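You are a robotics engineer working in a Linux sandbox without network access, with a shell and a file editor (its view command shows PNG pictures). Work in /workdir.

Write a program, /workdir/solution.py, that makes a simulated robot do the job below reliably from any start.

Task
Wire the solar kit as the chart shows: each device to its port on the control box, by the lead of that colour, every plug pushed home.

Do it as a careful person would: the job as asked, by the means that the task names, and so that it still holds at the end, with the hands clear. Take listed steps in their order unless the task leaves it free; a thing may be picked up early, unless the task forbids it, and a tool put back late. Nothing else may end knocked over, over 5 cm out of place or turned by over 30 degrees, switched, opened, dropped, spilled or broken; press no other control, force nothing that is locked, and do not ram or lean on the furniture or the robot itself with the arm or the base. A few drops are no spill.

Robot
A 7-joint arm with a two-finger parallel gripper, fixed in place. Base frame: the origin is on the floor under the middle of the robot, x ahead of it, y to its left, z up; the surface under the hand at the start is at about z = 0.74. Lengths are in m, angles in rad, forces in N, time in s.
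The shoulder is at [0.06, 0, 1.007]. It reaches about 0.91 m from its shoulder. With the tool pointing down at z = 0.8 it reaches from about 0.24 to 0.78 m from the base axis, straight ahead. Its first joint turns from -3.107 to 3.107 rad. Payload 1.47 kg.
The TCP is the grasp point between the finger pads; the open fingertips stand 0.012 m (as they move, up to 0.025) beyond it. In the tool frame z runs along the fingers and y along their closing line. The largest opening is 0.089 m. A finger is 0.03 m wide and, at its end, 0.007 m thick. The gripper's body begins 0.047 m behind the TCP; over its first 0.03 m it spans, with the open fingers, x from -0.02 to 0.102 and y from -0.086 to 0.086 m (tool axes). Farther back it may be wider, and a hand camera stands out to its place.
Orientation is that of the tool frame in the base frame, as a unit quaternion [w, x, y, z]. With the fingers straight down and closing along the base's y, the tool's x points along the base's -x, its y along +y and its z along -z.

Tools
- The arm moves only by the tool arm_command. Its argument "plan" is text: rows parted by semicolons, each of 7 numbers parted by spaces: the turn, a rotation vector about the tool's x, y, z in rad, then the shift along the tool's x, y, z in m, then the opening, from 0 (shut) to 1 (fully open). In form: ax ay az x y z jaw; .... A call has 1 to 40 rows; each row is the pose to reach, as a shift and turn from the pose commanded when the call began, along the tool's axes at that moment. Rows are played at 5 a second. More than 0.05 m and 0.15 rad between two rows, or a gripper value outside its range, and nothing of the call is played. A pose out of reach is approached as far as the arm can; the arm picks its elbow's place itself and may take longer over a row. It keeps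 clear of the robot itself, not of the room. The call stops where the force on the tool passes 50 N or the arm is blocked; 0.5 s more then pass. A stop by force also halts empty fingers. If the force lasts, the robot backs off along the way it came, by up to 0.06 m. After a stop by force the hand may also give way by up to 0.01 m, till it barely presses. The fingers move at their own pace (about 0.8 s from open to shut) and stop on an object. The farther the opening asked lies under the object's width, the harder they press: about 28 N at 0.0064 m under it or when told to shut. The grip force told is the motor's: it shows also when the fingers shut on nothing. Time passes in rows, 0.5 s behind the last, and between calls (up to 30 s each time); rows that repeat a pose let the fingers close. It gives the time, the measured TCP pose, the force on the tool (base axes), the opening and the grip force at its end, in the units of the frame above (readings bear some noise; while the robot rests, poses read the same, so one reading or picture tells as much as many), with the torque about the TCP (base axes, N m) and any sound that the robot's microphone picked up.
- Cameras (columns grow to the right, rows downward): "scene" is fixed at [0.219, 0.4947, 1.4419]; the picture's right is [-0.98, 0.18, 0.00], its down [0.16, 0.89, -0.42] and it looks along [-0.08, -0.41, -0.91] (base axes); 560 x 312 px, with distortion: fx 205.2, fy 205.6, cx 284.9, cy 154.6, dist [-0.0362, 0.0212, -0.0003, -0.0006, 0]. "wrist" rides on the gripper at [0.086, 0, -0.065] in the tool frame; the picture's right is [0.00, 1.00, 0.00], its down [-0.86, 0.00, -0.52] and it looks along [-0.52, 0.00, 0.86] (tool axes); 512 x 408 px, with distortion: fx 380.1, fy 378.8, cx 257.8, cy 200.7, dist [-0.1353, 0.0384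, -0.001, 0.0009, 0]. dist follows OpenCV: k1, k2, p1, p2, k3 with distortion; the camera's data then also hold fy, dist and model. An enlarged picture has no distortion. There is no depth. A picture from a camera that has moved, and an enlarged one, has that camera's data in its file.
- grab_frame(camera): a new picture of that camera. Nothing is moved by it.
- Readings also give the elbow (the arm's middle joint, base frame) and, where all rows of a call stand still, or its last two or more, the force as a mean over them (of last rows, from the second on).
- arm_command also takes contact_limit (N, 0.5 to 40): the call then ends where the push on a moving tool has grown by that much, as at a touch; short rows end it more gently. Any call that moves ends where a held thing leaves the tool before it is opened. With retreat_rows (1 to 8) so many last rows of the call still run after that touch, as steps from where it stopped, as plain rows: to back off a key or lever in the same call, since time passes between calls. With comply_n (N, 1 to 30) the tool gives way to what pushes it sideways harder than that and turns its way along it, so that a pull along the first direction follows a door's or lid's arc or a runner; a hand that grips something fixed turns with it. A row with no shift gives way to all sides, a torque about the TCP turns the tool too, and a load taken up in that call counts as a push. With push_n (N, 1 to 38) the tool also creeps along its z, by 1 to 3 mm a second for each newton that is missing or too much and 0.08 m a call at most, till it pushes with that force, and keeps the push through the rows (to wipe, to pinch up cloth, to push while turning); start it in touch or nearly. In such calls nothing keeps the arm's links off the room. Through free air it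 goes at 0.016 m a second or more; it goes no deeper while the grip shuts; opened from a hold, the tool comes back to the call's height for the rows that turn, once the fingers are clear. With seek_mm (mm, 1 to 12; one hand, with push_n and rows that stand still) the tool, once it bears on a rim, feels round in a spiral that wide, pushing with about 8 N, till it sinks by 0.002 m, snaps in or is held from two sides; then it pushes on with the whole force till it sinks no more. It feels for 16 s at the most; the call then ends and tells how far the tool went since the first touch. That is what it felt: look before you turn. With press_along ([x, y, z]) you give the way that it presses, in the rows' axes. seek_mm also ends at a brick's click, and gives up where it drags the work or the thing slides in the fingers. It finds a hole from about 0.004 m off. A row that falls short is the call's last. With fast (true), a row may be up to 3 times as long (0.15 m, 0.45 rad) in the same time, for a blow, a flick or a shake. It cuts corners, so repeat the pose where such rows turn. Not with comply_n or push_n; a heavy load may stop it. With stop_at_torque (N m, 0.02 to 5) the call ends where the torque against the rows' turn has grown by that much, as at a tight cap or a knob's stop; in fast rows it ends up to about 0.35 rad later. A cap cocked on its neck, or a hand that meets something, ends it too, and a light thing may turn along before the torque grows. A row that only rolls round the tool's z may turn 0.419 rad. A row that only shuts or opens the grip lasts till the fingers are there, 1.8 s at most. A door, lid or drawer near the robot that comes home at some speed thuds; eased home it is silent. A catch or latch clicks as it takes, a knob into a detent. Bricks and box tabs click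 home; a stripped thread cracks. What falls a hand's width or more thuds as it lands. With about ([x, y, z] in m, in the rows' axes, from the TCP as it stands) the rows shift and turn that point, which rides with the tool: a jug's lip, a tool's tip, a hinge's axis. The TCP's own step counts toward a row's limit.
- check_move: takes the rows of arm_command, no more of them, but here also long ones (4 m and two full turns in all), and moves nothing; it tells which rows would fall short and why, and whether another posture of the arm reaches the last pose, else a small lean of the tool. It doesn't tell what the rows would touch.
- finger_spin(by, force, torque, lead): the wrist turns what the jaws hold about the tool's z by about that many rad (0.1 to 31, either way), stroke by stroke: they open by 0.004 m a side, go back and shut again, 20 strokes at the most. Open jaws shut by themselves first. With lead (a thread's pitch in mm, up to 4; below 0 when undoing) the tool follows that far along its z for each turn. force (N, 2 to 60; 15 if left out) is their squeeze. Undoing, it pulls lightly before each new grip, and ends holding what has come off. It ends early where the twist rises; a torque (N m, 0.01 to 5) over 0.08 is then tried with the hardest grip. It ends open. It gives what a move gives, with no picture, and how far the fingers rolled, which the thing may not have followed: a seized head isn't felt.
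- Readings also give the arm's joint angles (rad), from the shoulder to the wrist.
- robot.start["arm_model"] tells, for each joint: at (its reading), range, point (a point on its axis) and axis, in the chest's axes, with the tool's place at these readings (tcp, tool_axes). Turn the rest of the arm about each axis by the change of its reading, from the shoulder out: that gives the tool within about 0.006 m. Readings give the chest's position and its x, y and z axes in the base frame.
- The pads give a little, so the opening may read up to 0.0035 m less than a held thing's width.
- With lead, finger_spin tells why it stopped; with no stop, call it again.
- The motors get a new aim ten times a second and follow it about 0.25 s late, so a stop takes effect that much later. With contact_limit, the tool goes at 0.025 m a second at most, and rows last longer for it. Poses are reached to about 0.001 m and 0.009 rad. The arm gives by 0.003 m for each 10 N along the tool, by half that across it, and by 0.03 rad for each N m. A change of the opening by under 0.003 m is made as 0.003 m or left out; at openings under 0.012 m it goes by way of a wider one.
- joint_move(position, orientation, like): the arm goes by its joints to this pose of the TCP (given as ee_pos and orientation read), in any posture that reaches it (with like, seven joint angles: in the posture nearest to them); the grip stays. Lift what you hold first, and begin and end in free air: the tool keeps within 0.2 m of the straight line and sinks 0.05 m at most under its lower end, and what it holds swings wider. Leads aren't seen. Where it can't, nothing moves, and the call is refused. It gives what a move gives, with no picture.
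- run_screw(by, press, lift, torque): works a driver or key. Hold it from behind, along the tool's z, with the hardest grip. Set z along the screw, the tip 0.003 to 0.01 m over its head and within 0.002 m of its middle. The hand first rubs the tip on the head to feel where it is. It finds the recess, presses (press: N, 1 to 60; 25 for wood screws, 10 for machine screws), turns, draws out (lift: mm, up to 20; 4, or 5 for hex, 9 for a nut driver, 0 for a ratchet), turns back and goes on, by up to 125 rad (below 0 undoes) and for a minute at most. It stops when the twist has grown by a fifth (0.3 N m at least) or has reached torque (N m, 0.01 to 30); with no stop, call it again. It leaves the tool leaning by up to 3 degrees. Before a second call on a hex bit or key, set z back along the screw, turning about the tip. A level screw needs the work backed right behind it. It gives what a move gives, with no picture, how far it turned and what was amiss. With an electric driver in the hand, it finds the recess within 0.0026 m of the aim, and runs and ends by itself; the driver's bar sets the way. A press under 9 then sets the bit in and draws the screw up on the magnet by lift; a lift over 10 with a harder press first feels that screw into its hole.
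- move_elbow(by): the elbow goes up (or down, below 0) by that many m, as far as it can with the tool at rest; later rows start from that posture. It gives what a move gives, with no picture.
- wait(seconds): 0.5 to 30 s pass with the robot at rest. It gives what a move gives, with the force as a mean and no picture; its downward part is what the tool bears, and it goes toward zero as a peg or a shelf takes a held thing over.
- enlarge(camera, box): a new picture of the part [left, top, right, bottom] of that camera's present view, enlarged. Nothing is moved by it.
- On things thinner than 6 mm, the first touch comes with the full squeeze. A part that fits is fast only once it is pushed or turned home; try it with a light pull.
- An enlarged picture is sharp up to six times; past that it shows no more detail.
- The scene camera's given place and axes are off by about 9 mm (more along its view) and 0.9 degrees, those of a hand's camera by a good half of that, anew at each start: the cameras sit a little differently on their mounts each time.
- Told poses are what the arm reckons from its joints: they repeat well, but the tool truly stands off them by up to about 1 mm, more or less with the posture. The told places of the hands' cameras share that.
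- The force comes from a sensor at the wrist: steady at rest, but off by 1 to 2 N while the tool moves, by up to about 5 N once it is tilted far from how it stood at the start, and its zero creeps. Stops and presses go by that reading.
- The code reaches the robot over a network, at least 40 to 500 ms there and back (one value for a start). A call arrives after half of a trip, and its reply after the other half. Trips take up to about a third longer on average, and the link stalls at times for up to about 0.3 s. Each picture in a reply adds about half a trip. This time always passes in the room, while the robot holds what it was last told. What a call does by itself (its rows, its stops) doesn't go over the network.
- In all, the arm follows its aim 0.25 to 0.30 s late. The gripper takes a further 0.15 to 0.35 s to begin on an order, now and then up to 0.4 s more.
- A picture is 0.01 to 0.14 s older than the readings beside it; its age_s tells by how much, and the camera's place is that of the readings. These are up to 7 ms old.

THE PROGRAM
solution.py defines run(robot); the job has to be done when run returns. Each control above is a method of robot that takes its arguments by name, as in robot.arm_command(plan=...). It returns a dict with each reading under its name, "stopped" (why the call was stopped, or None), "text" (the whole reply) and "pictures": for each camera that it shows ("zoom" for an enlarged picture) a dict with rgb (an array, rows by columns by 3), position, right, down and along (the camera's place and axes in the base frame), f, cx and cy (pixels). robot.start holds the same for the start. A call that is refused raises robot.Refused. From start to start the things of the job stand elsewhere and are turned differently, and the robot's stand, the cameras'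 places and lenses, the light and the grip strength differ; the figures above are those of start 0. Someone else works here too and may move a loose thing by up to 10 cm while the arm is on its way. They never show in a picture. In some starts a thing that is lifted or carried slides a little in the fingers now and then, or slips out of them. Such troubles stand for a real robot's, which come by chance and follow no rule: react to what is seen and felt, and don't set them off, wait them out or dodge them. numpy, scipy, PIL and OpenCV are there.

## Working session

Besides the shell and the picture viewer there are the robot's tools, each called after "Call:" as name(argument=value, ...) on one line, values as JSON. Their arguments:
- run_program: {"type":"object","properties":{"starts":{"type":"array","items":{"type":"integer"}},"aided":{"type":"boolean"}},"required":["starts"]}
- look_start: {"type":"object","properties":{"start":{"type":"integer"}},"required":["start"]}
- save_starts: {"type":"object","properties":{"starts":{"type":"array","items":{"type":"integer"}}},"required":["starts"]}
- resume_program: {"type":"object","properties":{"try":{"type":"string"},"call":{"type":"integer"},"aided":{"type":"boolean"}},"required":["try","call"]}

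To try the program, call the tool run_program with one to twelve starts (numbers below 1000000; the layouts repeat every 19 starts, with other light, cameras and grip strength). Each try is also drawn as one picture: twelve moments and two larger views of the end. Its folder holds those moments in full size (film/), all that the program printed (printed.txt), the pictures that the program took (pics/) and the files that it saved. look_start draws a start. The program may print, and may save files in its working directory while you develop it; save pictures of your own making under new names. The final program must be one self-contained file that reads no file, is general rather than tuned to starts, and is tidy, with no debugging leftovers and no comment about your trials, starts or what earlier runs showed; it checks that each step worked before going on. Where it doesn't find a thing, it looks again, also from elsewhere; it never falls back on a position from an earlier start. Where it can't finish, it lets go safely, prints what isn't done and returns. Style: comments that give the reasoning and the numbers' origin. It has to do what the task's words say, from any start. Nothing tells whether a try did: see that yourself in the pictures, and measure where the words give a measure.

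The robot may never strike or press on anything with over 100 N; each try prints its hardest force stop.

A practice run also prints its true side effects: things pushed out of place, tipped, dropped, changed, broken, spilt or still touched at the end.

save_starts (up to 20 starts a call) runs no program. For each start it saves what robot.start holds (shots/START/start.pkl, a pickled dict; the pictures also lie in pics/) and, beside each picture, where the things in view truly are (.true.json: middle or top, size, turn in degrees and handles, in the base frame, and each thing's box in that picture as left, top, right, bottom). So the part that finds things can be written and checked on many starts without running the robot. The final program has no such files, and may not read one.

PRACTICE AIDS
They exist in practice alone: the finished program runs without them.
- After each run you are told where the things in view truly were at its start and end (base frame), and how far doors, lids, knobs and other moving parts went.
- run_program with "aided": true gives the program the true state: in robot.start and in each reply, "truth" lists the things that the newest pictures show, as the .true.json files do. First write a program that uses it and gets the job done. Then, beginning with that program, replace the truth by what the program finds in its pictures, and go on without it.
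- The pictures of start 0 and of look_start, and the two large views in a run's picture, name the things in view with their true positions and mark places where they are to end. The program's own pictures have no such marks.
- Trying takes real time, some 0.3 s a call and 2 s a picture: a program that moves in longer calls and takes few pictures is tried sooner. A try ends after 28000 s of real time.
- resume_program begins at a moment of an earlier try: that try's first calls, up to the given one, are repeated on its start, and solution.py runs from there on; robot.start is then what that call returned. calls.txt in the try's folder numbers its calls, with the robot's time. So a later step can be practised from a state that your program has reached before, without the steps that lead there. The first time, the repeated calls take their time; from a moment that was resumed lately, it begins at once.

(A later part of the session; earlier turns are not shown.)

```bash
cd /workdir && cat src/job.py
```

```text
class Job:
    def __init__(self, robot):
        self.arm = Arm(robot)
        self.eye = Eye(self.arm)
        self.kit = Kit(self.eye)
        self.table = None
        self.aims = [np.array([0, 0, 0.0008])]      # where plugs went home, from where they were expected to, in socket axes
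        self.tried = []         # (what, colour, where), so that what doesn't help isn't done over and over

    def open_sockets(self, colour):
        return [socket for socket in self.kit.sockets if socket.colour == colour and not socket.filled]

    def map_table(self):
        """Maps the table from three places. Returns whether the box still stands where it stood."""
        kit, arm, stayed = self.kit, self.arm, True
        self.table = TableMap(kit.origin, kit.yaw, kit.is_open)
        for v in sorted((0.22, -0.03, -0.28), reverse=bool(kit.uv(arm.p)[1] > 0)):
            target = kit.point(-0.18, v)
            # The last joint ends where the tool faces straight out; the hand stays on its present side of that.
            askew = wrap(kit.yaw - bearing(target))
            yaw = bearing(target) + (min(askew, 0.2) if arm.q[6] < 0 else max(askew, -0.2))
            if self.eye.go(target, tool(yaw, -0.25), 0.44, 0.12) or self.eye.go(target, tool(yaw), 0.4, 0.3):
                arm.grip(FULL_OPENING)
                picture = self.eye.look()
                hidden = self.eye.fingers(picture)
                self.table.paste(picture, hidden)
                stayed &= kit.box_stayed(picture, hidden)
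        return stayed

    def fit_plug(self, colour, pose, spread, rear_only=False):
        middle, axes = pose(np.zeros(len(spread)))
        picture = self.eye.zoom(middle + block((-0.034, 0.028), (-0.02, 0.02), (-0.012, 0.012)) @ axes.T)
        x, mismatch = fit_plug(picture, colour, self.table.wood, pose, np.array(spread), rear_only)
        log('    fit', x, 'mismatch %.2f' % mismatch, 'call', _CALLS[0])
        return x, mismatch

    def lower(self, hold):
        """Puts the fingertips down. Returns how far above the table they were stopped."""
        self.arm.move([hold.raised(0.03), hold.raised(hold.tips + 0.016)], jaw=hold.jaw)
        self.arm.move([hold.raised(hold.tips or -0.003)], step=0.003, contact_limit=3)
        height = self.arm.p[2] - hold.p[2]
        log('    lowered %.4f' % height, np.round(self.arm.reply['ft_force'], 1))
        if self.arm.reply['stopped']:
            self.arm.shift(UP * 0.0004)
        return height

    def holds(self, width):
        return abs(self.arm.opening - width) < 0.0025 and self.arm.opening > 0.002

    def let_go(self, jaw):
        self.arm.grip(jaw)
        self.arm.shift(UP * 0.07)

    def take(self, hold):
        if self.lower(hold) < hold.tips + 0.0025 + 0.002 * (hold.tips > 0):
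            self.arm.grip(0)
            log('    opening %.4f' % self.arm.opening)
            if self.holds(hold.width):
                return True
        self.let_go(hold.jaw)
        return False

    def carry(self, way):
        """Gently, so that a cord that is caught stops the hand before it is hurt or pulls a plug out."""
        arm, rows = self.arm, between(self.arm.p, self.arm.R, way, 0.035)
        for _ in range(4):
            zero = np.array(arm.reply['ft_force'])
            if arm.play(rows, contact_limit=5):
                return True
            # A plug that only jerked past another cord leaves no force behind.
            if arm.opening < 0.002 or np.linalg.norm(arm.reply['ft_force'] - zero) > 3.5:
                break
            nearest = np.argmin([np.linalg.norm(p - arm.p) + 0.1 * np.linalg.norm(turn_of(R.T @ arm.R)) for p, R in rows])
            rows = between(arm.p, arm.R, rows[min(nearest + 1, len(rows) - 1):], 0.036, 0.135)
        return False

    def bring(self, way, rest):
        """Carries the lead along the way; after a hoist it hangs free, and the rest needs no feeling."""
        arrived = self.carry(way[1:])
        if arrived and rest:
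            self.arm.move(rest[:3])
            self.arm.robot.wait(seconds=1.5)        # till it has stopped swinging
            return self.arm.move(rest[3:])
        return arrived

    def lay_down(self, hold, p, R):
        """Lays what the hand holds on the table at p; if the cord holds it back, where it gets to."""
        self.carry([(at_level(p, max(self.arm.p[2], p[2] + 0.03)), R), (p + UP * (hold.tips + 0.012), R)])
        self.arm.move([(at_level(self.arm.p, p[2] + hold.tips + 0.001), self.arm.R)], step=0.004, contact_limit=3)
        self.let_go(hold.jaw + 0.004)

    def lay_elsewhere(self, hold, way, rest=()):
        self.arm.grip(hold.jaw)
        if self.arm.reach(*hold.raised(0.08), [*way, *rest]) and self.take(hold):
            arrived = self.bring(way if rest else way[:-1], rest)
            p, R = (rest or way)[-1] if arrived else way[0]
            if self.holds(hold.width):
                self.lay_down(hold, at_level(p, hold.p[2]), R)
            else:
                self.let_go(hold.jaw)

    def rake(self, hold, pull):
        arm = self.arm
        arm.grip(0)
        if arm.reach(hold.p + UP * 0.08 + pull / 2, hold.R, [hold.raised(0), (hold.p + pull, hold.R)]):
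            if self.lower(hold) < 0.006:
                arm.shift(pull, step=0.01, contact_limit=10)
                arm.shift(UP * 0.004 - unit(pull) * 0.006)
            arm.shift(UP * 0.08 + pull / 3)

    def plug_in(self, plug, socket, way, rest=()):
        arm, colour = self.arm, plug.colour
        hold = firm_hold(colour, plug.middle, plug.yaw)
        arm.grip(hold.jaw)
        if not arm.reach(*hold.raised(0.08), [*way, *rest, home_pose(socket)]):
            return
        # A last close look, since the lead may have been moved meanwhile.
        x, mismatch = self.fit_plug(colour, lambda x: (plug.middle + (x[0], x[1], 0), turn(UP * (plug.yaw + x[2]))),
                                    (0.006, 0.006, 0.2))
        hold = firm_hold(colour, plug.middle + (x[0], x[1], 0), plug.yaw + x[2])
        if mismatch > 0.45 or self.kit.gap(hand_points(hold.p, hold.R, hold.jaw)) < 0.001 or not self.take(hold):
            return
        # The plug sits that much lower in the fingers as they stood higher than the table allows.
        sag = np.clip(arm.p[2] - hold.p[2], 0, 0.002)
        probe(self, 'taken', colour)
        if self.bring(way, rest) and self.sight_socket(socket, (rest[2] if rest else way[0])[0]):
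            probe(self, 'brought', colour)
            for sideways, up in ((0, 0), (0, 0.002), (0, -0.002), (0.002, 0), (-0.002, 0), (0.002, 0.003), (-0.002, 0.003)):
                if not self.holds(hold.width):
                    break
                result = self.insert(socket, np.mean(self.aims, 0) + (0, sideways, up), sag)
                if result != 'missed':
                    return self.finish(socket, result == 'home')
        if self.holds(hold.width):
            self.carry([(arm.p - heading(socket.yaw) * 0.01, arm.R), (at_level(arm.p - heading(socket.yaw) * 0.03, CARRY), arm.R)])
            self.lay_down(hold, at_level(arm.p - heading(socket.yaw) * 0.03, hold.p[2]), arm.R)
        else:
            self.let_go(hold.jaw)

    def sight_socket(self, socket, came_from):
        """Looks past the fingers at the socket, first from the side that the cord trails to."""
        (home, R), left = home_pose(socket), left_of(socket.yaw)
        first = 1 if (came_from - home) @ left > 0 else -1
        for side in (first, -first):
            p = home - heading(socket.yaw) * 0.035 + left * side * 0.035 + UP * 0.06
            if self.arm.clearance([(self.arm.p, self.arm.R), (p, R)], self.arm.opening) > 0.002 and self.carry([(p, R)]):
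                spot = self.kit.measure(socket, (0.014, 0.01), 0.6)
                if spot:
                    self.kit.correct(socket, spot.place())
                    return True
        self.kit.doubt(socket)
        return False

    def push(self, start, R, inward, depth, most):
        """Pushes along a line from start, step by step: 'home' at the snap, else 'missed' or 'stuck'.

        The arm gives by about 0.5 mm for each newton and sinks as it does, which would cock the plug in the
        fingers. So each step aims anew at the line, and the line follows the push of the hole's chamfer.
        """
        arm, touched = self.arm, None
        arm.play([(start, R)] * 2)
        zero = np.array(arm.reply['ft_force'])
        zt = np.array(arm.reply['ft_torque'])
        for _ in range(30):
            force = np.array(arm.reply['ft_force']) - zero
            push, gone = -force @ inward, (arm.p - start) @ inward
            log('      ', np.round((arm.p - start) @ turn(UP * bearing(inward)) * 1e3, 1), np.round(force @ turn(UP * bearing(inward)), 1),
                np.round((np.array(arm.reply['ft_torque']) - zt - np.cross(inward * 0.03 - UP * 0.022, force)) @ turn(UP * bearing(inward)) * 1e3), np.round(turn_of(arm.R @ R.T) @ turn(UP * bearing(inward)) * 1e3))
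            if 'snap' in arm.reply['text']:
                return 'home'
            if touched is None and push > 1.5:
                touched = gone, push
            if touched and 5 < push - touched[1] < 10 and gone - touched[0] < 0.0007 and gone < depth - PIN / 2:
                return 'missed'
            if push > most or gone > depth + 0.003:
                break
            start = start + np.clip((force + push * inward) * 0.00015, -0.0004, 0.0004) * (touched is not None)
            arm.play([(start + inward * (gone + 0.0018), R)] * 2)
        return 'stuck'

    def insert(self, socket, aim, sag):
        """Brings the pin to the socket from above, between the plugs beside it, and pushes it in."""
        arm, (home, R), inward, axes = self.arm, home_pose(socket), heading(socket.yaw), turn(UP * socket.yaw)
        home = home + UP * sag
        start = home + axes @ aim - inward * (PIN + 0.006)
        if np.linalg.norm(arm.p - start) > 0.02:
            before = start - inward * 0.003
            if not arm.move([(before + UP * 0.03, R), (before, R)], contact_limit=6):
                return 'missed'
        arm.move([(start, R)])
        result = self.push(start, R, inward, PIN + 0.006, 25)
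        log('    insert', result, 'end', np.round((arm.p - home) @ axes * 1e3, 1), 'aim', aim, 'call', _CALLS[0])
        probe(self, 'pushed', socket.colour)
        if result == 'home':
            self.aims.append((arm.p - home) @ axes * (0, 1, 1))
        self.ease(inward)
        if result == 'missed':
            arm.shift(-inward * 0.004)
        return result

    def ease(self, inward):
        """Takes the push off, so that the hand doesn't jump when it lets go."""
        self.arm.shift(inward * min(np.array(self.arm.reply['ft_force']) @ inward, 0) * 0.0004)

    def stands_out(self, socket):
        """How far the plug in this socket is from home, as the present view shows it; None if there is none."""
        inward, axes = heading(socket.yaw), turn(UP * socket.yaw)
        x, mismatch = self.fit_plug(socket.colour, lambda x: (socket.place - inward * HALF_BODY + axes @ (-x[0], x[1], 0), axes),
                                    (0.005, 0.002), rear_only=True)
        return x[0] if mismatch < 0.6 else None

    def finish(self, socket, snapped):
        arm = self.arm
        arm.grip(plug_width(socket.colour) + 0.01)
        arm.move([(arm.p + UP * 0.02 - heading(socket.yaw) * 0.006, arm.R), (arm.p + UP * 0.06 - heading(socket.yaw) * 0.025, arm.R)])
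        out = self.stands_out(socket)
        socket.filled = snapped or out is not None

    def fresh(self, what, colour, place, most):
        return sum(w == what and c == colour and np.linalg.norm(p - place) < 0.015 for w, c, p in self.tried) < most

    def options(self, plan, plug, partner):
        """What can be done with this plug, the most direct first: (what, how often at one place, planning, action)."""
        sockets = [socket for socket in self.open_sockets(plug.colour) if socket.place is not None]
        sockets.reverse()       # the device first: from there the free plug lands in the middle of the table
        near, far = range(6, min(len(plug.cord) - 4, 13), 2), range(14, len(plug.cord) - 4, 3)

        def direct():
            if not plan.lies_free(plug):
                return None
            if len(sockets) == 1:
                way = plan.way_to(plug, sockets[0])
                return way and (plug, sockets[0], way)
            ways = ((socket, plan.hoist_to(plug, socket, other)) for socket, other in itertools.permutations(sockets))
            return next(((plug, socket, *way) for socket, way in ways if way), None)

        def move(holds):
            return plan.move_plug(plug, holds, sockets) if len(sockets) == 1 else plan.lay_out(plug, holds)

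        yield 0.0, 'plug in', 3, direct, self.plug_in
        yield 0.14, 'move by body', 1, lambda: move(plan.body_holds(plug)), self.lay_elsewhere
        yield 0.15, 'move by cord', 1, lambda: move(plan.cord_holds(plug.colour, plug.cord, near, plug)), self.lay_elsewhere
        yield 0.16, 'rake', 2, lambda: not plan.fits(firm_hold(plug.colour, plug.middle, plug.yaw)) and plan.rake(plug), self.rake
        yield 0.9, 'drag', 2, lambda: plan.drag_cord(plug.colour, plug.cord, plan.cord_holds(plug.colour, plug.cord, far, plug)), self.lay_elsewhere

    def step(self):
        """Does one thing towards the job. False if there was nothing that could be done."""
        plan, options, seen = Planner(self.kit, self.table), [], []
        for colour in TINTS:
            wanted = len(self.open_sockets(colour))
            plugs = [plug for plug in self.table.plugs(colour) if self.kit.gap(plug.middle + UP * 0.025) > 0.003][:wanted] if wanted else []
            log('  ', colour, wanted, [(*np.round(self.kit.uv(p.middle), 3).tolist(), round(float(wrap(p.yaw - self.kit.yaw)), 1), round(float(p.score), 2)) for p in plugs]) if wanted else None
            covered = any(self.open_sockets(other) for plug in plugs for other in self.table.covers(plug))
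            log('      covered by', [self.table.covers(plug) for plug in plugs]) if covered else None
            for plug in plugs:
                # A lead that is begun is finished. Then come those near the kit, which later loops would cover.
                rank = -self.kit.uv(plug.middle)[0] - 0.6 * (wanted == 1) + 0.06 * covered
                partner = next((other for other in plugs if other is not plug), None)
                options += [(rank + cost, plug, *rest) for cost, *rest in self.options(plan, plug, partner)]
                seen.append(plug)
        dump_map(self, seen)
        for _, plug, what, most, planning, action in sorted(options, key=lambda option: option[0]):
            found = self.fresh(what, plug.colour, plug.middle, most) and planning()
            if found:
                log('>>', what, plug.colour, np.array(self.kit.uv(plug.middle)), found[1].name if what == 'plug in' else '', 't', self.arm.reply['t'], 'call', _CALLS[0], 'real %.0f' % (time.time() - _T0))
                self.tried.append((what, plug.colour, plug.middle))
                action(*found)
                return True
        return False

    def work(self):
        kit = self.kit
        if not kit.survey():
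            return
        for _ in range(16):
            if all(socket.filled for socket in kit.sockets):
                break
            if not self.map_table():
                log('BOX MOVED')
                kit.find_box(bearing(kit.box))
            elif not self.step():
                break
        for socket in kit.sockets:
            if socket.filled and self.eye.go(socket.place, tool(socket.yaw, 0.2), 0.2):
                log('check', socket.name, self.stands_out(socket))


def run(robot):
    robot = counted(robot)
    job = Job(robot)
    job.work()
    job.arm.move([(aloft(job.arm.p), job.arm.R)])
    log('END', [socket.name for socket in job.kit.sockets if not socket.filled], 'real %.0f' % (time.time() - _T0))
    log('TIMES', {k: (v[0], round(v[1])) for k, v in _TIMES.items()})
```

```bash
cd /workdir && cat src/plan.py
```

```text
@dataclass
class Hold:
    """A way to take hold of a lead that lies on the table."""
    p: np.ndarray               # the TCP with the fingertips on the table
    R: np.ndarray
    jaw: float                  # the opening on the way down
    width: float                # what the fingers should then find between them
    tips: float = 0.0           # how far above the table the fingertips stay

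    def raised(self, by):
        return self.p + UP * by, self.R


def standing(point, R, jaw):
    """The TCP's place above a point at which the lowest corner of the fingertips touches the table."""
    return at_level(point, TABLE - hand_points(np.zeros(3), R, jaw)[:, 2].min())


def firm_hold(colour, middle, yaw):
    """The hold for plugging in: as deep as the table allows, and far enough back for the tips to clear the socket's face."""
    R, jaw = tool(yaw, LEAN), plug_width(colour) + 0.008
    return Hold(standing(middle - heading(yaw) * GRIP_BACK, R, jaw), R, jaw, plug_width(colour))


def home_pose(socket):
    """The tool's pose when a plug in the firm hold is home."""
    hold = firm_hold(socket.colour, socket.place - heading(socket.yaw) * HALF_BODY, socket.yaw)
    return hold.raised(SOCKET_LEVEL - TABLE - plug_height(socket.colour) / 2)


def finger_zone(along, width, jaw):
    return patch(along, jaw / 2 + 0.008, width / 2 + 0.002)


def spread_out(places, cost, count):
    """Indices of the cheapest places, 6 cm apart: what the joints refuse at one place they mostly refuse near it too."""
    order = np.argsort(cost)
    for _ in range(count):
        if len(order):
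            yield order[0]
            order = order[np.linalg.norm(places[order] - places[order[0]], axis=1) > 0.06]


class Planner:
    """Works out from a map of the table how a plug can be got at."""

    def __init__(self, kit, table):
        self.kit, self.arm, self.table = kit, kit.arm, table

    def share(self, layer, zone, middle, yaw):
        return self.table.read(layer, placed(zone, middle, yaw)).mean(-1)

    def fits(self, hold):
        return self.kit.gap(hand_points(hold.p, hold.R, hold.jaw)) > 0.004

    def anchor(self, colour):
        """Where the lead's other end is fixed, if it is."""
        return next((socket.place for socket in self.kit.sockets if socket.colour == colour and socket.filled), None)

    def lies_free(self, plug):
        """The leaning fingertips touch the table with their rear half; in front they clear a cord, but not a plug."""
        anything, thick = self.table.clutter(plug.colour, plug.cord[:8], plug)
        hold = firm_hold(plug.colour, plug.middle, plug.yaw)
        across = self.table.read(self.table.others(plug.colour), placed(patch((-0.024, 0.014), 0.001), plug.middle, plug.yaw))
        return ((across > 0.6).mean() < 0.02
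                and self.share(anything, finger_zone((-0.02, -0.004), hold.width, hold.jaw), plug.middle, plug.yaw) < 0.02
                and self.share(thick, finger_zone((-0.022, 0.011), hold.width, hold.jaw), plug.middle, plug.yaw) < 0.02)

    def route(self, colour, hold, p, R, height, then=()):
        """A way from a hold up, across and to p, R that the hand clears and the joints allow, or None."""
        top, end, anchor = at_level(hold.p, height), at_level(p, max(height, p[2])), self.anchor(colour)
        if anchor is not None and np.linalg.norm(anchor - hold.p) > LEAD_LENGTH - 0.09:
            # A stretched lead has no slack for the lift, so the hand gives way towards its other end.
            top = top + unit(at_level(anchor - hold.p, 0)) * 0.04
        short = turn_of(R @ hold.R.T)[2]
        # Where the last joint would run out, the plug goes the long way round, higher, to pass over its own cord.
        for swing, rise in [(short, 0.0)] + [(short - np.sign(short) * 2 * np.pi, 0.05)] * bool(then):
            tries = 0
            for out in (0.0, 0.04, 0.08, 0.13, 0.19):
                bow = UP * rise - heading(self.kit.yaw) * out
                way = [(hold.p, hold.R), (top + at_level(bow, 0) / 4, hold.R)] + [
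                    (top + (end - top) * t + bow * np.sin(np.pi * t) ** 0.7, turn(UP * swing * t) @ hold.R)
                    for t in (0.25, 0.5, 0.75)] + [(end, R), (p, R)]
                if tries < 2 and self.arm.clearance(way, hold.width) > 0.003:
                    if self.arm.can_follow([hold.raised(0.08), *way, *then]):
                        return way
                    tries += 1
        return None

    def way_to(self, plug, socket):
        """The way on which the plug, taken in the firm hold, goes straight to this socket, or None."""
        hold, (home, R) = firm_hold(plug.colour, plug.middle, plug.yaw), home_pose(socket)
        before = at_level(home - heading(socket.yaw) * 0.05, CARRY)
        return self.route(plug.colour, hold, before, R, CARRY, [(home, R)]) if self.fits(hold) else None

    def crowding(self, colour, places, yaws):
        """How much of the other leads lies where this lead's plug would land, to within the 2 cm that it strays."""
        clutter = np.float32(self.table.others(colour) > 0.4)
        return (3 * self.share(clutter, patch((-0.04, 0.035), 0.025)[::3], places, yaws)
                + 2 * self.share(clutter, patch((-0.06, 0.06), 0.045)[::7], places, yaws)
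                + np.abs(self.kit.uv(places)[0] + 0.15))

    def hoist(self, plug, hold, landing, end, yaw, then=()):
        """(lift, rest): hoists the whole lead clear and pays it out again. None if the arm can't.

        A lead that is drawn straight from under another stays linked with it, and the two then tug at the box.
        Paid out from above it lies on top of all others: its far plug at the landing, and the hand at `end`
        with this plug pointing along yaw.
        """
        short = wrap(yaw - plug.yaw)
        R, (u, v) = turn(UP * short) @ hold.R, self.kit.uv(plug.cord[:40].mean(0))
        middle = self.kit.point(np.clip(u, -0.2, -0.14), v, TABLE + 0.3)
        # The cord leaves the plug backwards and hangs 4 cm behind the hand. Far out, the hand gets this high only
        # if it leans outwards. The way down bulges, so that the far plug tips over towards the hand.
        above = at_level(landing + heading(yaw) * 0.04, HOIST)
        lean = -left_of(bearing(above)) * np.clip((np.hypot(*above[:2]) - 0.42) * 5, 0, 0.8)
        down = [(above, turn(lean) @ R)] + [
            (at_level(above + (end - above) * across, end[2] + (HOIST - 0.04 - end[2]) * high), turn(lean * (1 - across)) @ R)
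            for across, high in ((0, 1), (0.47, 0.8), (0.83, 0.42), (1, 0))]
        for radius, swing in itertools.product((0.42, 0.33), (short, short - np.sign(short) * 2 * np.pi)):
            top, over = (at_level(p * min(1, radius / np.hypot(*p[:2])), HOIST) for p in (middle, above))
            turned = [turn(UP * swing * t) @ hold.R for t in (0.2, 0.5, 0.8)]
            lift = [(hold.p, hold.R), hold.raised(0.04), (middle, hold.R), (top, turned[0])]
            rest = [((top + over) / 2, turned[1]), (over, turned[2])] + down
            if (self.arm.clearance(lift + rest, hold.width) > 0.003
                    and self.arm.can_follow([hold.raised(0.08), *lift, *rest, *then])):
                log('    landing', np.array(self.kit.uv(landing)), 'swing %.1f radius %.2f' % (swing, radius))
                return lift, rest
        return None

    def hoist_to(self, plug, socket, other):
        """The hoist that brings a lead's first plug to this socket and lays the second ready for the other."""
        kit, hold, (home, R) = self.kit, firm_hold(plug.colour, plug.middle, plug.yaw), home_pose(socket)
        before, places = at_level(home - heading(socket.yaw) * 0.05, CARRY), self.landings(plug.colour)
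        span, yaws = np.linalg.norm((places - before)[:, :2], axis=1), bearing(places - before)
        # The free plug lands on the side of its own socket, so that the lead will make a plain loop.
        side = np.sign((other.place - socket.place) @ left_of(kit.yaw))
        cost = (self.crowding(plug.colour, places, yaws) + np.abs(span - 0.32) + 5 * np.maximum(np.abs(span - 0.31) - 0.08, 0)
                + 10 * (side * (places - socket.place) @ left_of(kit.yaw) < 0.15))
        for k in spread_out(places, cost, 5 * self.fits(hold)):
            if not self.way_to(Plug(plug.colour, at_level(places[k], plug.middle[2]), yaws[k], 0), other):
                log('x', end='')
            else:
                way = self.hoist(plug, hold, places[k], before, socket.yaw, [(home, R)])
                if way:
                    return way
        return None

    def lay_out(self, plug, holds):
        """(hold, lift, rest) that hoists a loose lead and lays it out with both plugs in the open."""
        places = self.landings(plug.colour)
        cost = self.crowding(plug.colour, places, np.full(len(places), self.kit.yaw + np.pi / 2))
        for hold in itertools.islice(holds, 4):
            for k in spread_out(places, cost, 2):
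                j = np.argmin(cost + 3 * np.abs(np.linalg.norm(places - places[k], axis=1) - 0.32))
                for far, near in ((places[j], places[k]), (places[k], places[j])):
                    swing = turn(UP * (bearing(near - far) - plug.yaw))
                    end = replace(hold, p=at_level(near + swing @ (hold.p - plug.middle), hold.p[2]), R=swing @ hold.R)
                    way = self.fits(end) and self.hoist(plug, hold, far, end.raised(0.07)[0], bearing(near - far), [end.raised(0)])
                    if way:
                        return hold, *way
        return None

    def body_holds(self, plug):
        """Upright fingers that stop just above the cords take a plug by its upper half."""
        thick, width = self.table.clutter(plug.colour, plug.cord[:8], plug)[1], plug_width(plug.colour)
        for along, flip in itertools.product((0, -0.008, 0.008), (0, np.pi)):
            point, R, jaw = plug.middle + heading(plug.yaw) * along, tool(plug.yaw + flip), width + 0.008
            hold = Hold(standing(point, R, jaw), R, jaw, width, CORD + 0.0003)
            if self.fits(hold) and self.share(thick, finger_zone((-0.016, 0.016), width, jaw), point, plug.yaw) < 0.02:
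                yield hold

    def cord_holds(self, colour, cord, indices, plug=None):
        """Holds on the cord at those of its points where it lies alone."""
        for k in indices:
            stretch = cord[max(k - 6, 0):k + 7]
            yaw, anything = bearing(stretch[0] - stretch[-1]), self.table.clutter(colour, stretch, plug)[0]
            point = stretch[2:-2].mean(0)
            if self.share(anything, finger_zone((-0.016, 0.016), 0, 0.016), point, yaw) < 0.02:
                for flip in (0, np.pi):
                    hold = Hold(standing(point, tool(yaw + flip), 0.016), tool(yaw + flip), 0.016, CORD)
                    if self.fits(hold):
                        yield hold

    def landings(self, colour):
        """Places in the open middle of the table that the lead reaches."""
        kit, anchor = self.kit, self.anchor(colour)
        places = np.array([kit.point(u, v) for u in np.arange(-0.25, -0.07, 0.01) for v in np.arange(-0.36, 0.33, 0.01)])
        places = places[(np.hypot(*places[:, :2].T) > 0.3) & (kit.gaps(places + UP * 0.03) > 0.04)]
        return places if anchor is None else places[np.linalg.norm(places - anchor, axis=1) < LEAD_LENGTH - 0.1]

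    def move_plug(self, plug, holds, sockets):
        """(hold, way) that lays the plug where the firm hold can take it and bring it to one of the sockets."""
        # The cord is springy: a plug stays as it is laid only if it points away from where its cord lies,
        # and if it has been drawn there rather than pushed.
        pivot = plug.cord[30] if len(plug.cord) > 30 else plug.middle - heading(plug.yaw) * 0.14
        places = self.landings(plug.colour)
        yaws = bearing(places - pivot) + wrap(plug.yaw - bearing(plug.middle - pivot)) / 2
        moved, pushed = (np.linalg.norm(places - plug.middle, axis=1),
                         np.linalg.norm(plug.middle - pivot) - np.linalg.norm(places - pivot, axis=1))
        clutter = self.table.clutter(plug.colour, plug.cord[:30], plug)[0]
        cost = (moved + (moved < 0.025) + 2 * np.maximum(pushed, 0)
                + 3 * self.share(clutter, patch((-0.026, 0.022), 0.022)[::3], places, yaws)
                + self.share(clutter, patch((-0.04, 0.034), 0.034)[::7], places, yaws))
        for hold in itertools.islice(holds, 4):
            order, tries = np.argsort(cost)[:400], 0
            while len(order) and tries < 4:
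                k, order = order[0], order[1:]
                laid = Plug(plug.colour, at_level(places[k], plug.middle[2]), yaws[k], 0)
                swing, firm = turn(UP * (yaws[k] - plug.yaw)), firm_hold(plug.colour, laid.middle, laid.yaw)
                end = replace(hold, p=laid.middle + swing @ (hold.p - plug.middle), R=swing @ hold.R, jaw=hold.jaw + 0.01)
                if self.fits(end) and self.fits(replace(firm, jaw=firm.jaw + 0.025)):
                    way = self.route(plug.colour, hold, end.p, end.R, hold.p[2] + 0.045)
                    if way and any(self.way_to(laid, socket) for socket in sockets):
                        return hold, way
                    # What the joints refuse at one place they mostly refuse near it too.
                    order, tries = order[np.linalg.norm(places[order] - places[k], axis=1) > 0.06], tries + 1
        return None

    def drag_cord(self, colour, cord, holds):
        """(hold, way) that draws the cord's first point, and what hangs on it, after the hand into the open."""
        places = self.landings(colour)
        middle = np.linalg.norm(places - self.kit.point(-0.16, 0), axis=1)
        for hold in itertools.islice(holds, 6):
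            drawn = np.linalg.norm(places - cord[0], axis=1) - np.linalg.norm(hold.p - cord[0])
            cost = 2 * np.abs(drawn - 0.08) + 0.5 * np.linalg.norm(places - hold.p, axis=1) + 0.5 * middle
            for k in np.argsort(cost)[:100:20]:
                end = replace(hold, p=at_level(places[k], hold.p[2]), jaw=hold.jaw + 0.01)
                way = self.fits(end) and self.route(colour, hold, end.p, end.R, hold.p[2] + 0.08)
                if way:
                    return hold, way
        return None

    def rake(self, plug):
        """(hold, pull): shut fingers, slanted away from the kit, go down behind the cord and draw it out."""
        kit, best = self.kit, (np.inf, None)
        anything, thick = self.table.clutter(plug.colour, plug.cord[:25], plug)
        distance = kit.gaps(plug.middle + UP * 0.05)
        for k, side in itertools.product(range(4, min(len(plug.cord) - 3, 14), 3), (-1, 1)):
            yaw = bearing(plug.cord[k - 3] - plug.cord[k + 3])
            inward = left_of(yaw) * np.sign(left_of(yaw) @ heading(kit.yaw))
            R = tool(bearing(inward) - side * np.pi / 2, 0, side * 0.6)
            edge = at_level(plug.cord[k] + inward * 0.007, TABLE)
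            hold = Hold(edge - R @ (0, -side * 0.007, TIP), R, 0.0, 0.0)
            pull = -inward * np.clip(0.085 - distance + 0.002 * k, 0.03, 0.07)
            track = patch((-0.008, np.linalg.norm(pull) + 0.012), 0.017)
            cost = (0.002 * k + self.share(anything, track, edge, bearing(pull))
                    + 3 * self.share(thick, track, edge, bearing(pull)))
            way = [(hold.p + UP * 0.08 + pull / 2, R), hold.raised(0.03), hold.raised(0), (hold.p + pull, R)]
            if (cost < best[0] and inward @ heading(kit.yaw) > 0.5 and self.arm.clearance(way, 0) > 0.002
                    and self.arm.can_follow(way)):
                best = cost, (hold, pull)
        return best[1]
```

```bash
cd /workdir && cat src/kit.py src/table.py
```

```text
class Eye:
    """The hand camera."""

    def __init__(self, arm):
        self.arm, self.mount = arm, np.zeros(6)
        self.first = Picture(arm.robot.start['pictures']['wrist'])
        self.place, self.axes = arm.R.T @ (self.first.c - arm.p), arm.R.T @ self.first.R

    def facing(self, target, R, distance, above=0.0):
        """The TCP's place at which the target shows that far off, and by that angle above the picture's middle."""
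        return target - R @ (self.place + self.axes @ (0, -np.sin(above), np.cos(above)) * distance)

    def go(self, target, R, distance, above=0.0):
        """Turns the camera on a target, if the hand has room there."""
        p = self.facing(target, R, distance, above)
        return self.arm.gap(hand_points(p, R, self.arm.jaw)) > 0.006 and self.arm.reach(p, R)

    def look(self):
        return Picture(self.arm.robot.grab_frame(camera='wrist')['pictures']['wrist'], self.mount)

    def fingers(self, picture):
        """The part of a picture that the fingers hide."""
        arm, hidden = self.arm, np.zeros((picture.height, picture.width), np.uint8)
        for side in (-1, 1):
            finger = block((-0.017, 0.017), side * (arm.jaw / 2 + np.array([-0.003, 0.02])), (-0.02, TIP))
            cv2.fillConvexPoly(hidden, hull(picture.pixels(finger @ arm.R.T + arm.p)).astype(np.int32), 1)
        return hidden

    def zoom(self, points):
        """An enlarged picture of the part of the present view that holds these points."""
        arm, size = self.arm, np.array([self.first.width, self.first.height])
        local = (points - arm.p) @ arm.R - self.place
        uv = self.first.pixels(self.first.c + local @ self.axes @ self.first.R.T)
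        # The box keeps the picture's shape, and past six times there is no more detail.
        extent = np.ceil(size * np.clip((np.ptp(uv, axis=0) / size).max(), 1 / 6, 1))
        corner = np.clip(np.round((uv.min(0) + uv.max(0) - extent) / 2), 0, size - extent)
        reply = arm.robot.enlarge(camera='wrist', box=[int(v) for v in (*corner, *corner + extent)])
        return Picture(reply['pictures']['zoom'], self.mount)


@dataclass(eq=False)
class Socket:
    name: str
    colour: str
    place: np.ndarray = None    # the middle of its mouth, once it is found
    yaw: float = 0.0            # the way into it
    filled: bool = False
    sightings: list = field(default_factory=list)

    def around(self, sideways, up):
        return placed(block((0,), (-sideways, sideways), (0,)), self.place, self.yaw)[[0, 0, 1, 1]] + np.outer(
            (-up, up, -up, up), UP)


class Kit:
    """Where the box, the row of devices and their sockets are."""

    def __init__(self, eye):
        self.eye, self.arm = eye, eye.arm
        self.ports = [Socket(port + ' port', colour) for colour, port, _ in CHART]
        self.devices = [Socket(device, colour) for colour, _, device in CHART]
        self.sockets = self.ports + self.devices
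        self.box = self.box_yaw = self.origin = self.yaw = None
        self.spots, self.row_known = [], False

    def point(self, u, v, z=TABLE):
        """Row axes: u runs into the devices' faces from their line, v to the left from the box."""
        return at_level(self.origin + u * heading(self.yaw) + v * left_of(self.yaw), z)

    def uv(self, points):
        return (points - self.origin) @ heading(self.yaw), (points - self.origin) @ left_of(self.yaw)

    def box_gap(self, points):
        local = points - self.box
        return np.maximum.reduce([-local @ heading(self.box_yaw), np.abs(local @ left_of(self.box_yaw)) - BOX[1] / 2,
                                  points[..., 2] - TABLE - BOX[2]])

    def gaps(self, points):
        """How far each point is from the box, from the devices (taken as one wall) and from the plugs in place."""
        (u, v), z = self.uv(points), points[..., 2]
        wall = np.maximum(-u, z - DEVICE_TOP)
        lamps = [device.place for device in self.devices[1:3] if device.place is not None]
        if len(lamps) == 2:
            wall = np.maximum(wall, BOX_BAY - np.abs(v - self.uv(np.mean(lamps, 0))[1]))
        gaps = [wall, 0.15 - u, self.box_gap(points)]      # the chart stands 0.26 behind
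        for socket in self.sockets:
            if socket.filled:
                local = points - socket.place
                gaps.append(np.maximum.reduce([-local @ heading(socket.yaw) - 0.045, local[..., 2] - 0.008,
                                               np.abs(local @ left_of(socket.yaw)) - 0.009, -local[..., 2] - 0.02]))
        return np.minimum.reduce(gaps)

    def gap(self, points):
        return self.gaps(points).min()

    def is_open(self, points):
        """Which points lie on the table in front of the kit."""
        u, v = self.uv(points)
        return (self.gaps(points) > 0) & (u > TABLE_FRONT - 0.01) & (v > TABLE_RIGHT - 0.01) & (v < TABLE_LEFT + 0.01)

    def box_stayed(self, picture, hidden):
        """Whether the box's top is orange all over, as far as this picture shows it."""
        top = placed(patch((0.006, BOX[0] - 0.006), BOX[1] / 2 - 0.006), at_level(self.box, TABLE + BOX[2]), self.box_yaw)
        rgb, inside = picture.sample(top[None], hidden)
        return inside.mean() < 0.3 or is_orange(rgb)[inside].mean() > 0.9

    def set_box(self, middle, yaw):
        self.box, self.box_yaw = middle, yaw
        for k, port in enumerate(self.ports):
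            port.place, port.yaw = middle + left_of(yaw) * PORT_PITCH * (2 - k), yaw

    def find_box(self, azimuth):
        """Looks for the box from high up, first at this azimuth and then further and further round."""
        self.arm.grip(FULL_OPENING)     # half-shut fingers would hide it
        for swing in (0, 0.5, -0.5, 1.1, -1.1):
            aim, lean = azimuth + swing, 0.0
            while lean < 0.3 and self.arm.reach(heading(aim) * 0.36 + UP * 1.12, tool(aim, lean)):
                overlap, middle, yaw = find_box(self.eye.look())
                log('box', overlap, middle, yaw)
                if overlap > 0.87:
                    self.set_box(middle, yaw)
                    return True
                if overlap < 0.4:
                    break
                aim, lean = bearing(middle), lean + 0.2
        return False

    def sight_ports(self):
        """Finds the five ports in the present view; they have to agree on how far they are off."""
        picture = self.eye.zoom(np.vstack([port.around(0.028, 0.022) for port in self.ports]))
        best = {port: socket_spots(picture, port.place, port.yaw, port.colour == USB_LEAD, (0.017, 0.012))[:1]
                for port in self.ports}
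        best = {port: spots[0] for port, spots in best.items() if spots and spots[0].score > 0.4}
        if len(best) < 3:
            return False
        shifts = np.array([spot.place() - port.place for port, spot in best.items()])
        agree = np.linalg.norm(shifts - np.median(shifts, 0), axis=1) < 0.004
        log('  ports', ['%.2f' % spot.score for spot in best.values()], np.median(shifts, 0), agree.sum())
        if agree.sum() < 3:
            return False
        for port in itertools.compress(best, agree):
            port.sightings.append(best[port])
        return True

    def calibrate(self):
        """Fits the camera's mount and the box's place to the sightings of the ports from all sides."""
        spots = [(2 - k, spot) for k, port in enumerate(self.ports) for spot in port.sightings]

        def errors(x):
            pictures = {spot.picture: Picture(spot.picture.data, x[:6]) for _, spot in spots}
            misses = [(pictures[spot.picture].pixels(x[6:9] + left_of(x[9]) * PORT_PITCH * k) - spot.pixel)
                      / spot.picture.K[0, 0] for k, spot in spots]
            # Sightings are good to about 0.002 rad; the mount is off by about 5 mm and half a degree.
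            return np.r_[np.ravel(misses) / 0.002, x[:3] / 0.005, x[3:6] / 0.009, (x[8] - SOCKET_LEVEL) / 0.0005]

        fit = least_squares(errors, np.r_[self.eye.mount, self.box, self.box_yaw], loss='soft_l1', x_scale=0.001)
        self.eye.mount = fit.x[:6]
        self.set_box(at_level(fit.x[6:9], SOCKET_LEVEL), fit.x[9])
        log('  fit', fit.x, 'rms %.2f' % np.sqrt(np.mean(fit.fun[:-7] ** 2)))
        return np.sqrt(np.mean(fit.fun[:-7] ** 2)) < 2.5

    def study_box(self):
        """Looks at the ports from five sides: turning the camera about them shows how it sits on its mount."""
        self.origin, self.yaw, self.arm.gap = self.box, self.box_yaw, self.gap
        self.arm.grip(0.03)
        seen = 0
        for port in self.ports:
            port.sightings = []
        for swing, lean, distance in ((0, 0.3, 0.27), (0, 0.65, 0.21), (-0.6, 0.35, 0.24), (0, 0.2, 0.21),
                                      (0.6, 0.35, 0.24), (0.3, 0.5, 0.25), (-0.3, 0.5, 0.25)):
            if seen < 5 and self.eye.go(self.box, tool(self.box_yaw + swing, lean), distance) and self.sight_ports():
                seen += 1
                fits = self.calibrate()
        self.origin, self.yaw = self.box, self.box_yaw
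        return seen >= 4 and fits

    def measure(self, socket, reach, least=0.4):
        """The socket as the present view shows it within reach (sideways, up) of where it is thought to be."""
        picture = self.eye.zoom(socket.around(reach[0] + 0.013, reach[1] + 0.012))
        spots = socket_spots(picture, socket.place, socket.yaw, socket.colour == USB_LEAD, reach)
        log('  measure', socket.name, [('%.2f' % s.score, s.kind(), s.place() - socket.place) for s in spots[:2]])
        return spots[0] if spots and spots[0].score > least else None

    def correct(self, socket, place):
        if socket in self.ports:
            self.set_box(self.box + place - socket.place, self.box_yaw)
        else:
            socket.place = place

    def doubt(self, socket):
        log('DOUBT', socket.name)

    def find_devices(self, swing=0.0, close=False):
        """Goes along the row: at first higher than any device, since the box may stand askew to it."""
        for v in (0.23, -0.22, -0.39):
            middle, R = self.point(0, v, SOCKET_LEVEL), tool(self.yaw + swing, 0.4 if close else 0.2)
            if (self.eye.go(middle, R, 0.28) if close and self.row_known else
                    self.arm.reach(at_level(self.eye.facing(middle, R, 0.4), DEVICE_TOP + 0.04), R)):
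                picture = self.eye.zoom(np.array([middle + side * left_of(self.yaw) for side in (-0.15, 0.15)]))
                for usb, depth in itertools.product((False, True), ruler(0.01 if self.row_known else 0.13, 0.02)):
                    self.spots += socket_spots(picture, middle + depth * heading(self.yaw), self.yaw, usb, (0.13, 0.02))
                self.name_devices(self.fit_row())
            if all(device.place is not None for device in self.devices):
                break

    def fit_row(self):
        """The devices' sockets stand on one line. Finds it and returns the spots on it, best first."""
        distinct = []
        for spot in sorted(self.spots, key=lambda spot: -spot.score):
            if (spot.score > (0.55 if spot.usb else 0.45) and spot.kind()
                    and abs((spot.place() - self.box) @ left_of(self.box_yaw)) > BOX[1] / 2 + 0.025
                    and all(np.linalg.norm(spot.place() - other.place()) > 0.015 for other in distinct)):
                distinct.append(spot)
        places = np.array([spot.place() for spot in distinct]).reshape(-1, 3)
        weights = np.array([spot.score for spot in distinct]) ** 3
        best, members = 0.0, np.zeros(len(places), bool)
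        for a, b in itertools.permutations(places[:12], 2):
            yaw = bearing(a - b) - np.pi / 2
            near = np.abs((places - a) @ heading(yaw)) < 0.006
            if (np.linalg.norm(a - b) > 0.08 and abs(wrap(yaw - self.box_yaw)) < 0.6
                    and abs((self.box - a) @ heading(yaw)) < 0.13 and weights[near].sum() > best):
                best, members = weights[near].sum(), near
        if best < 0.9:
            return []
        u, v = self.uv(places[members])
        slope, offset = np.polyfit(v, u, 1, w=weights[members])
        self.origin, self.yaw = self.point(offset, 0, SOCKET_LEVEL), self.yaw - np.arctan(slope)
        self.row_known = members.sum() >= 3
        return list(itertools.compress(distinct, members))

    def name_devices(self, spots):
        """A device is known by the face around its socket. Of the pale ones the round lamp's is the whiter."""
        dark, pale, teal, brown = ([spot for spot in spots if spot.kind() == kind]
                                   for kind in ('dark', 'pale', 'teal', 'brown'))
        lamps = sorted(pale[:2], key=lambda spot: -spot.ground.sum()) if len(pale) > 1 else []
        for device, found in zip(self.devices, (dark, lamps, lamps[1:], teal, brown)):
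            device.yaw = self.yaw
            if found and self.row_known and device.place is None:
                device.place = found[0].place()
                log('  device', device.name, np.array(self.uv(device.place)), '%.2f' % found[0].score)

    def survey(self):
        overlap, middle, _ = find_box(Picture(self.arm.robot.start['pictures']['scene']))
        azimuth = bearing(middle) if overlap > 0.5 else 0.0
        for swing in (0, 0.2, -0.2):
            if self.find_box(azimuth + swing) and self.study_box():
                self.find_devices()
                return True
        return False


@dataclass
class Plug:
    """A plug that lies on the table."""
    colour: str
    middle: np.ndarray
    yaw: float                  # where its pin points
    score: float
    cord: np.ndarray = None     # points along its cord, from the strain relief on


class TableMap:
    """The table in front of the devices as seen from above, 1 mm to the cell, with a layer for each lead."""
    STEP, FRONT, RIGHT, SHAPE = 0.001, -0.37, -0.52, (410, 1000)

    def __init__(self, origin, yaw, is_open):
        self.axes = np.array([heading(yaw), left_of(yaw)])
        self.corner = at_level(origin, TABLE + 0.005) + (self.FRONT, self.RIGHT) @ self.axes
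        self.cells = self.corner + np.moveaxis(np.indices(self.SHAPE), 0, -1) * self.STEP @ self.axes
        self.open = is_open(self.cells)
        self.range = np.full(self.SHAPE, np.inf)
        self.layers = {colour: np.zeros(self.SHAPE, np.float32) for colour in TINTS}
        self.wood = None

    def paste(self, picture, hidden):
        """Takes over what this picture shows from nearer than those before it."""
        rgb, inside = picture.sample(self.cells, hidden)
        inside &= self.open
        if inside.sum() < 1000:
            return
        chroma, light = tint(cv2.GaussianBlur(rgb, (0, 0), 0.7))
        typical = np.median(np.c_[chroma[inside], light[inside]], 0)
        if self.wood is None:
            self.wood = typical
        # The wood's own brightness is taken from the surroundings, since the arm's shadow lies across it.
        ground = cv2.medianBlur(np.uint8(np.where(inside, light, typical[2]) * 45), 71) / np.float32(45)
        distance = np.linalg.norm(self.cells - picture.c, axis=-1)
        better = inside & (distance < self.range + 0.02)
        self.range[better] = distance[better]
        for colour, layer in self.layers.items():
            layer[better] = share(chroma[better] - self.wood[:2], (light - ground)[better], colour)

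    def read(self, layer, points):
        index = (points - self.corner) @ self.axes.T / self.STEP
        return map_coordinates(layer, np.moveaxis(index, -1, 0), order=1)

    def others(self, colour):
        return np.max([layer for name, layer in self.layers.items() if name != colour], 0)

    def plugs(self, colour):
        """The plugs of that colour, best first: a body with a cord behind it and nothing of its colour around it."""
        own, side = self.layers[colour], plug_width(colour) / 2
        covered = np.maximum(own, 0.6 * self.others(colour))
        nose = HALF_BODY + (PIN if colour == USB_LEAD else 0)     # the USB shell is as bright as the body
        body, tail = patch((-0.013, 0.013), side - 0.001), patch((-0.036, -0.015), 0.001)
        around = ((0.5, patch((-0.013, 0.013), side + 0.004, side + 0.0015)),
                  (0.4, patch((nose + 0.002, nose + 0.007), side)),
                  (0.3, patch((-0.023, -0.016), side + 0.001, 0.0055)))

        def score(middle, yaw):
            return (self.read(covered, placed(body, middle, yaw)).mean(-1)
                    + 0.45 * self.read(covered, placed(tail, middle, yaw)).mean(-1)
                    - sum(weight * self.read(own, placed(part, middle, yaw)).mean(-1) for weight, part in around))

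        fill = cv2.GaussianBlur(own, (0, 0), 4)[::3, ::3]
        seeds = np.argwhere(fill > 0.52)
        seeds = self.cells[::3, ::3][tuple(seeds[np.argsort(-fill[tuple(seeds.T)])[:300]].T)]
        yaws = np.linspace(-np.pi, np.pi, 32, endpoint=False)
        scores = np.array([score(seeds, np.full(len(seeds), yaw)) for yaw in yaws])
        found = []
        while scores.size and scores.max() > 0.8 and len(found) < 4:
            k, i = np.unravel_index(scores.argmax(), scores.shape)
            x = np.array([*seeds[i, :2], yaws[k]])
            fit = minimize(lambda x: -score(at_level(x, 0), x[2]), x, method='Nelder-Mead', options=dict(
                initial_simplex=[x, *(x + np.diag([0.002, 0.002, 0.08]))], xatol=1e-3, fatol=1e-3))
            plug = Plug(colour, at_level(fit.x, TABLE + plug_height(colour) / 2), wrap(fit.x[2]), -fit.fun)
            scores[:, i] = 0
            scores[:, (np.abs((seeds - plug.middle) @ heading(plug.yaw)) < 0.026)
                   & (np.abs((seeds - plug.middle) @ left_of(plug.yaw)) < side + 0.002)] = 0
            found.append(plug)
        found = sorted((plug for plug in found if plug.score > 0.95), key=lambda plug: -plug.score)
        for plug in found:
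            plug.cord = self.trace(colour, plug.middle - heading(plug.yaw) * 0.024, plug.yaw + np.pi, 0.3)
        return found

    def covers(self, plug):
        """The colours of the leads that lie across this plug's cord: there they show, and it does not."""
        hidden = plug.cord[self.read(self.layers[plug.colour], plug.cord) < 0.3]
        return {colour for colour, layer in self.layers.items() if (self.read(layer, hidden) > 0.6).any()}

    def clutter(self, colour, cord, plug=None):
        """Two layers of all that lies about besides this cord and plug: anything, and what is thicker than a cord."""
        own = self.layers[colour].copy()
        outline = [(cord, 9)] + ([(placed(patch((-0.02, 0.024), 0), plug.middle, plug.yaw),
                                   round(plug_width(colour) / self.STEP) + 5)] if plug else [])
        for points, width in outline:
            cells = np.round((points - self.corner) @ self.axes.T / self.STEP).astype(np.int32)
            cv2.polylines(own, [cells[:, ::-1].copy()], False, 0, width)
        anything = np.maximum(own, self.others(colour))
        thick = cv2.morphologyEx(np.uint8(anything > 0.5), cv2.MORPH_OPEN, np.ones((7, 7)))
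        return np.float32(blurred(anything, 1) > 0.4), np.float32(cv2.dilate(thick, np.ones((3, 3))))

    def trace(self, colour, point, yaw, length):
        """Follows a cord from a point on, also under other cords. Returns its points, 4 mm apart."""
        ridge = cv2.GaussianBlur(self.layers[colour], (0, 0), 1.5)
        ridge = np.maximum(ridge, 0.35 * cv2.GaussianBlur(self.others(colour), (0, 0), 1.5))
        # Arcs 24 mm long, which may set off a little askew; a cord bends no tighter than a radius of 13 mm.
        askew, bend = (a.ravel() for a in np.meshgrid(np.linspace(-0.3, 0.3, 7), np.linspace(-0.3, 0.3, 13)))
        turns = askew[:, None] + bend[:, None] * np.arange(0.5, 6)
        points = [np.array(point)]
        while len(points) * CORD < length:
            steps = CORD * np.stack([np.cos(yaw + turns), np.sin(yaw + turns), 0 * turns], -1)
            value = self.read(ridge, points[-1] + steps.cumsum(1)).mean(1) - 0.15 * np.abs(askew) - 0.2 * np.abs(bend)
            k = value.argmax()
            if value[k] < 0.22:
                break
            points.append(points[-1] + steps[k, 0])
            yaw += askew[k] + bend[k]
        return np.array(points)


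def patch(along, outer, inner=0.0):
    """Points 2 mm apart or less that fill a strip on either side of the x axis."""
    x = np.linspace(*along, int((along[1] - along[0]) / 0.002) + 2)
    y = np.linspace(inner, outer, int((outer - inner) / 0.002) + 2)
    return block(x, np.unique(np.r_[-y, y]), (0,))


def placed(points, middle, yaw):
    """Points given along and across a heading, for one place or for many."""
    cos, sin = np.cos(yaw)[..., None], np.sin(yaw)[..., None]
    x, y = points[:, 0], points[:, 1]
    return np.asarray(middle)[..., None, :] + np.stack([x * cos - y * sin, x * sin + y * cos, 0 * x * cos], -1)
```

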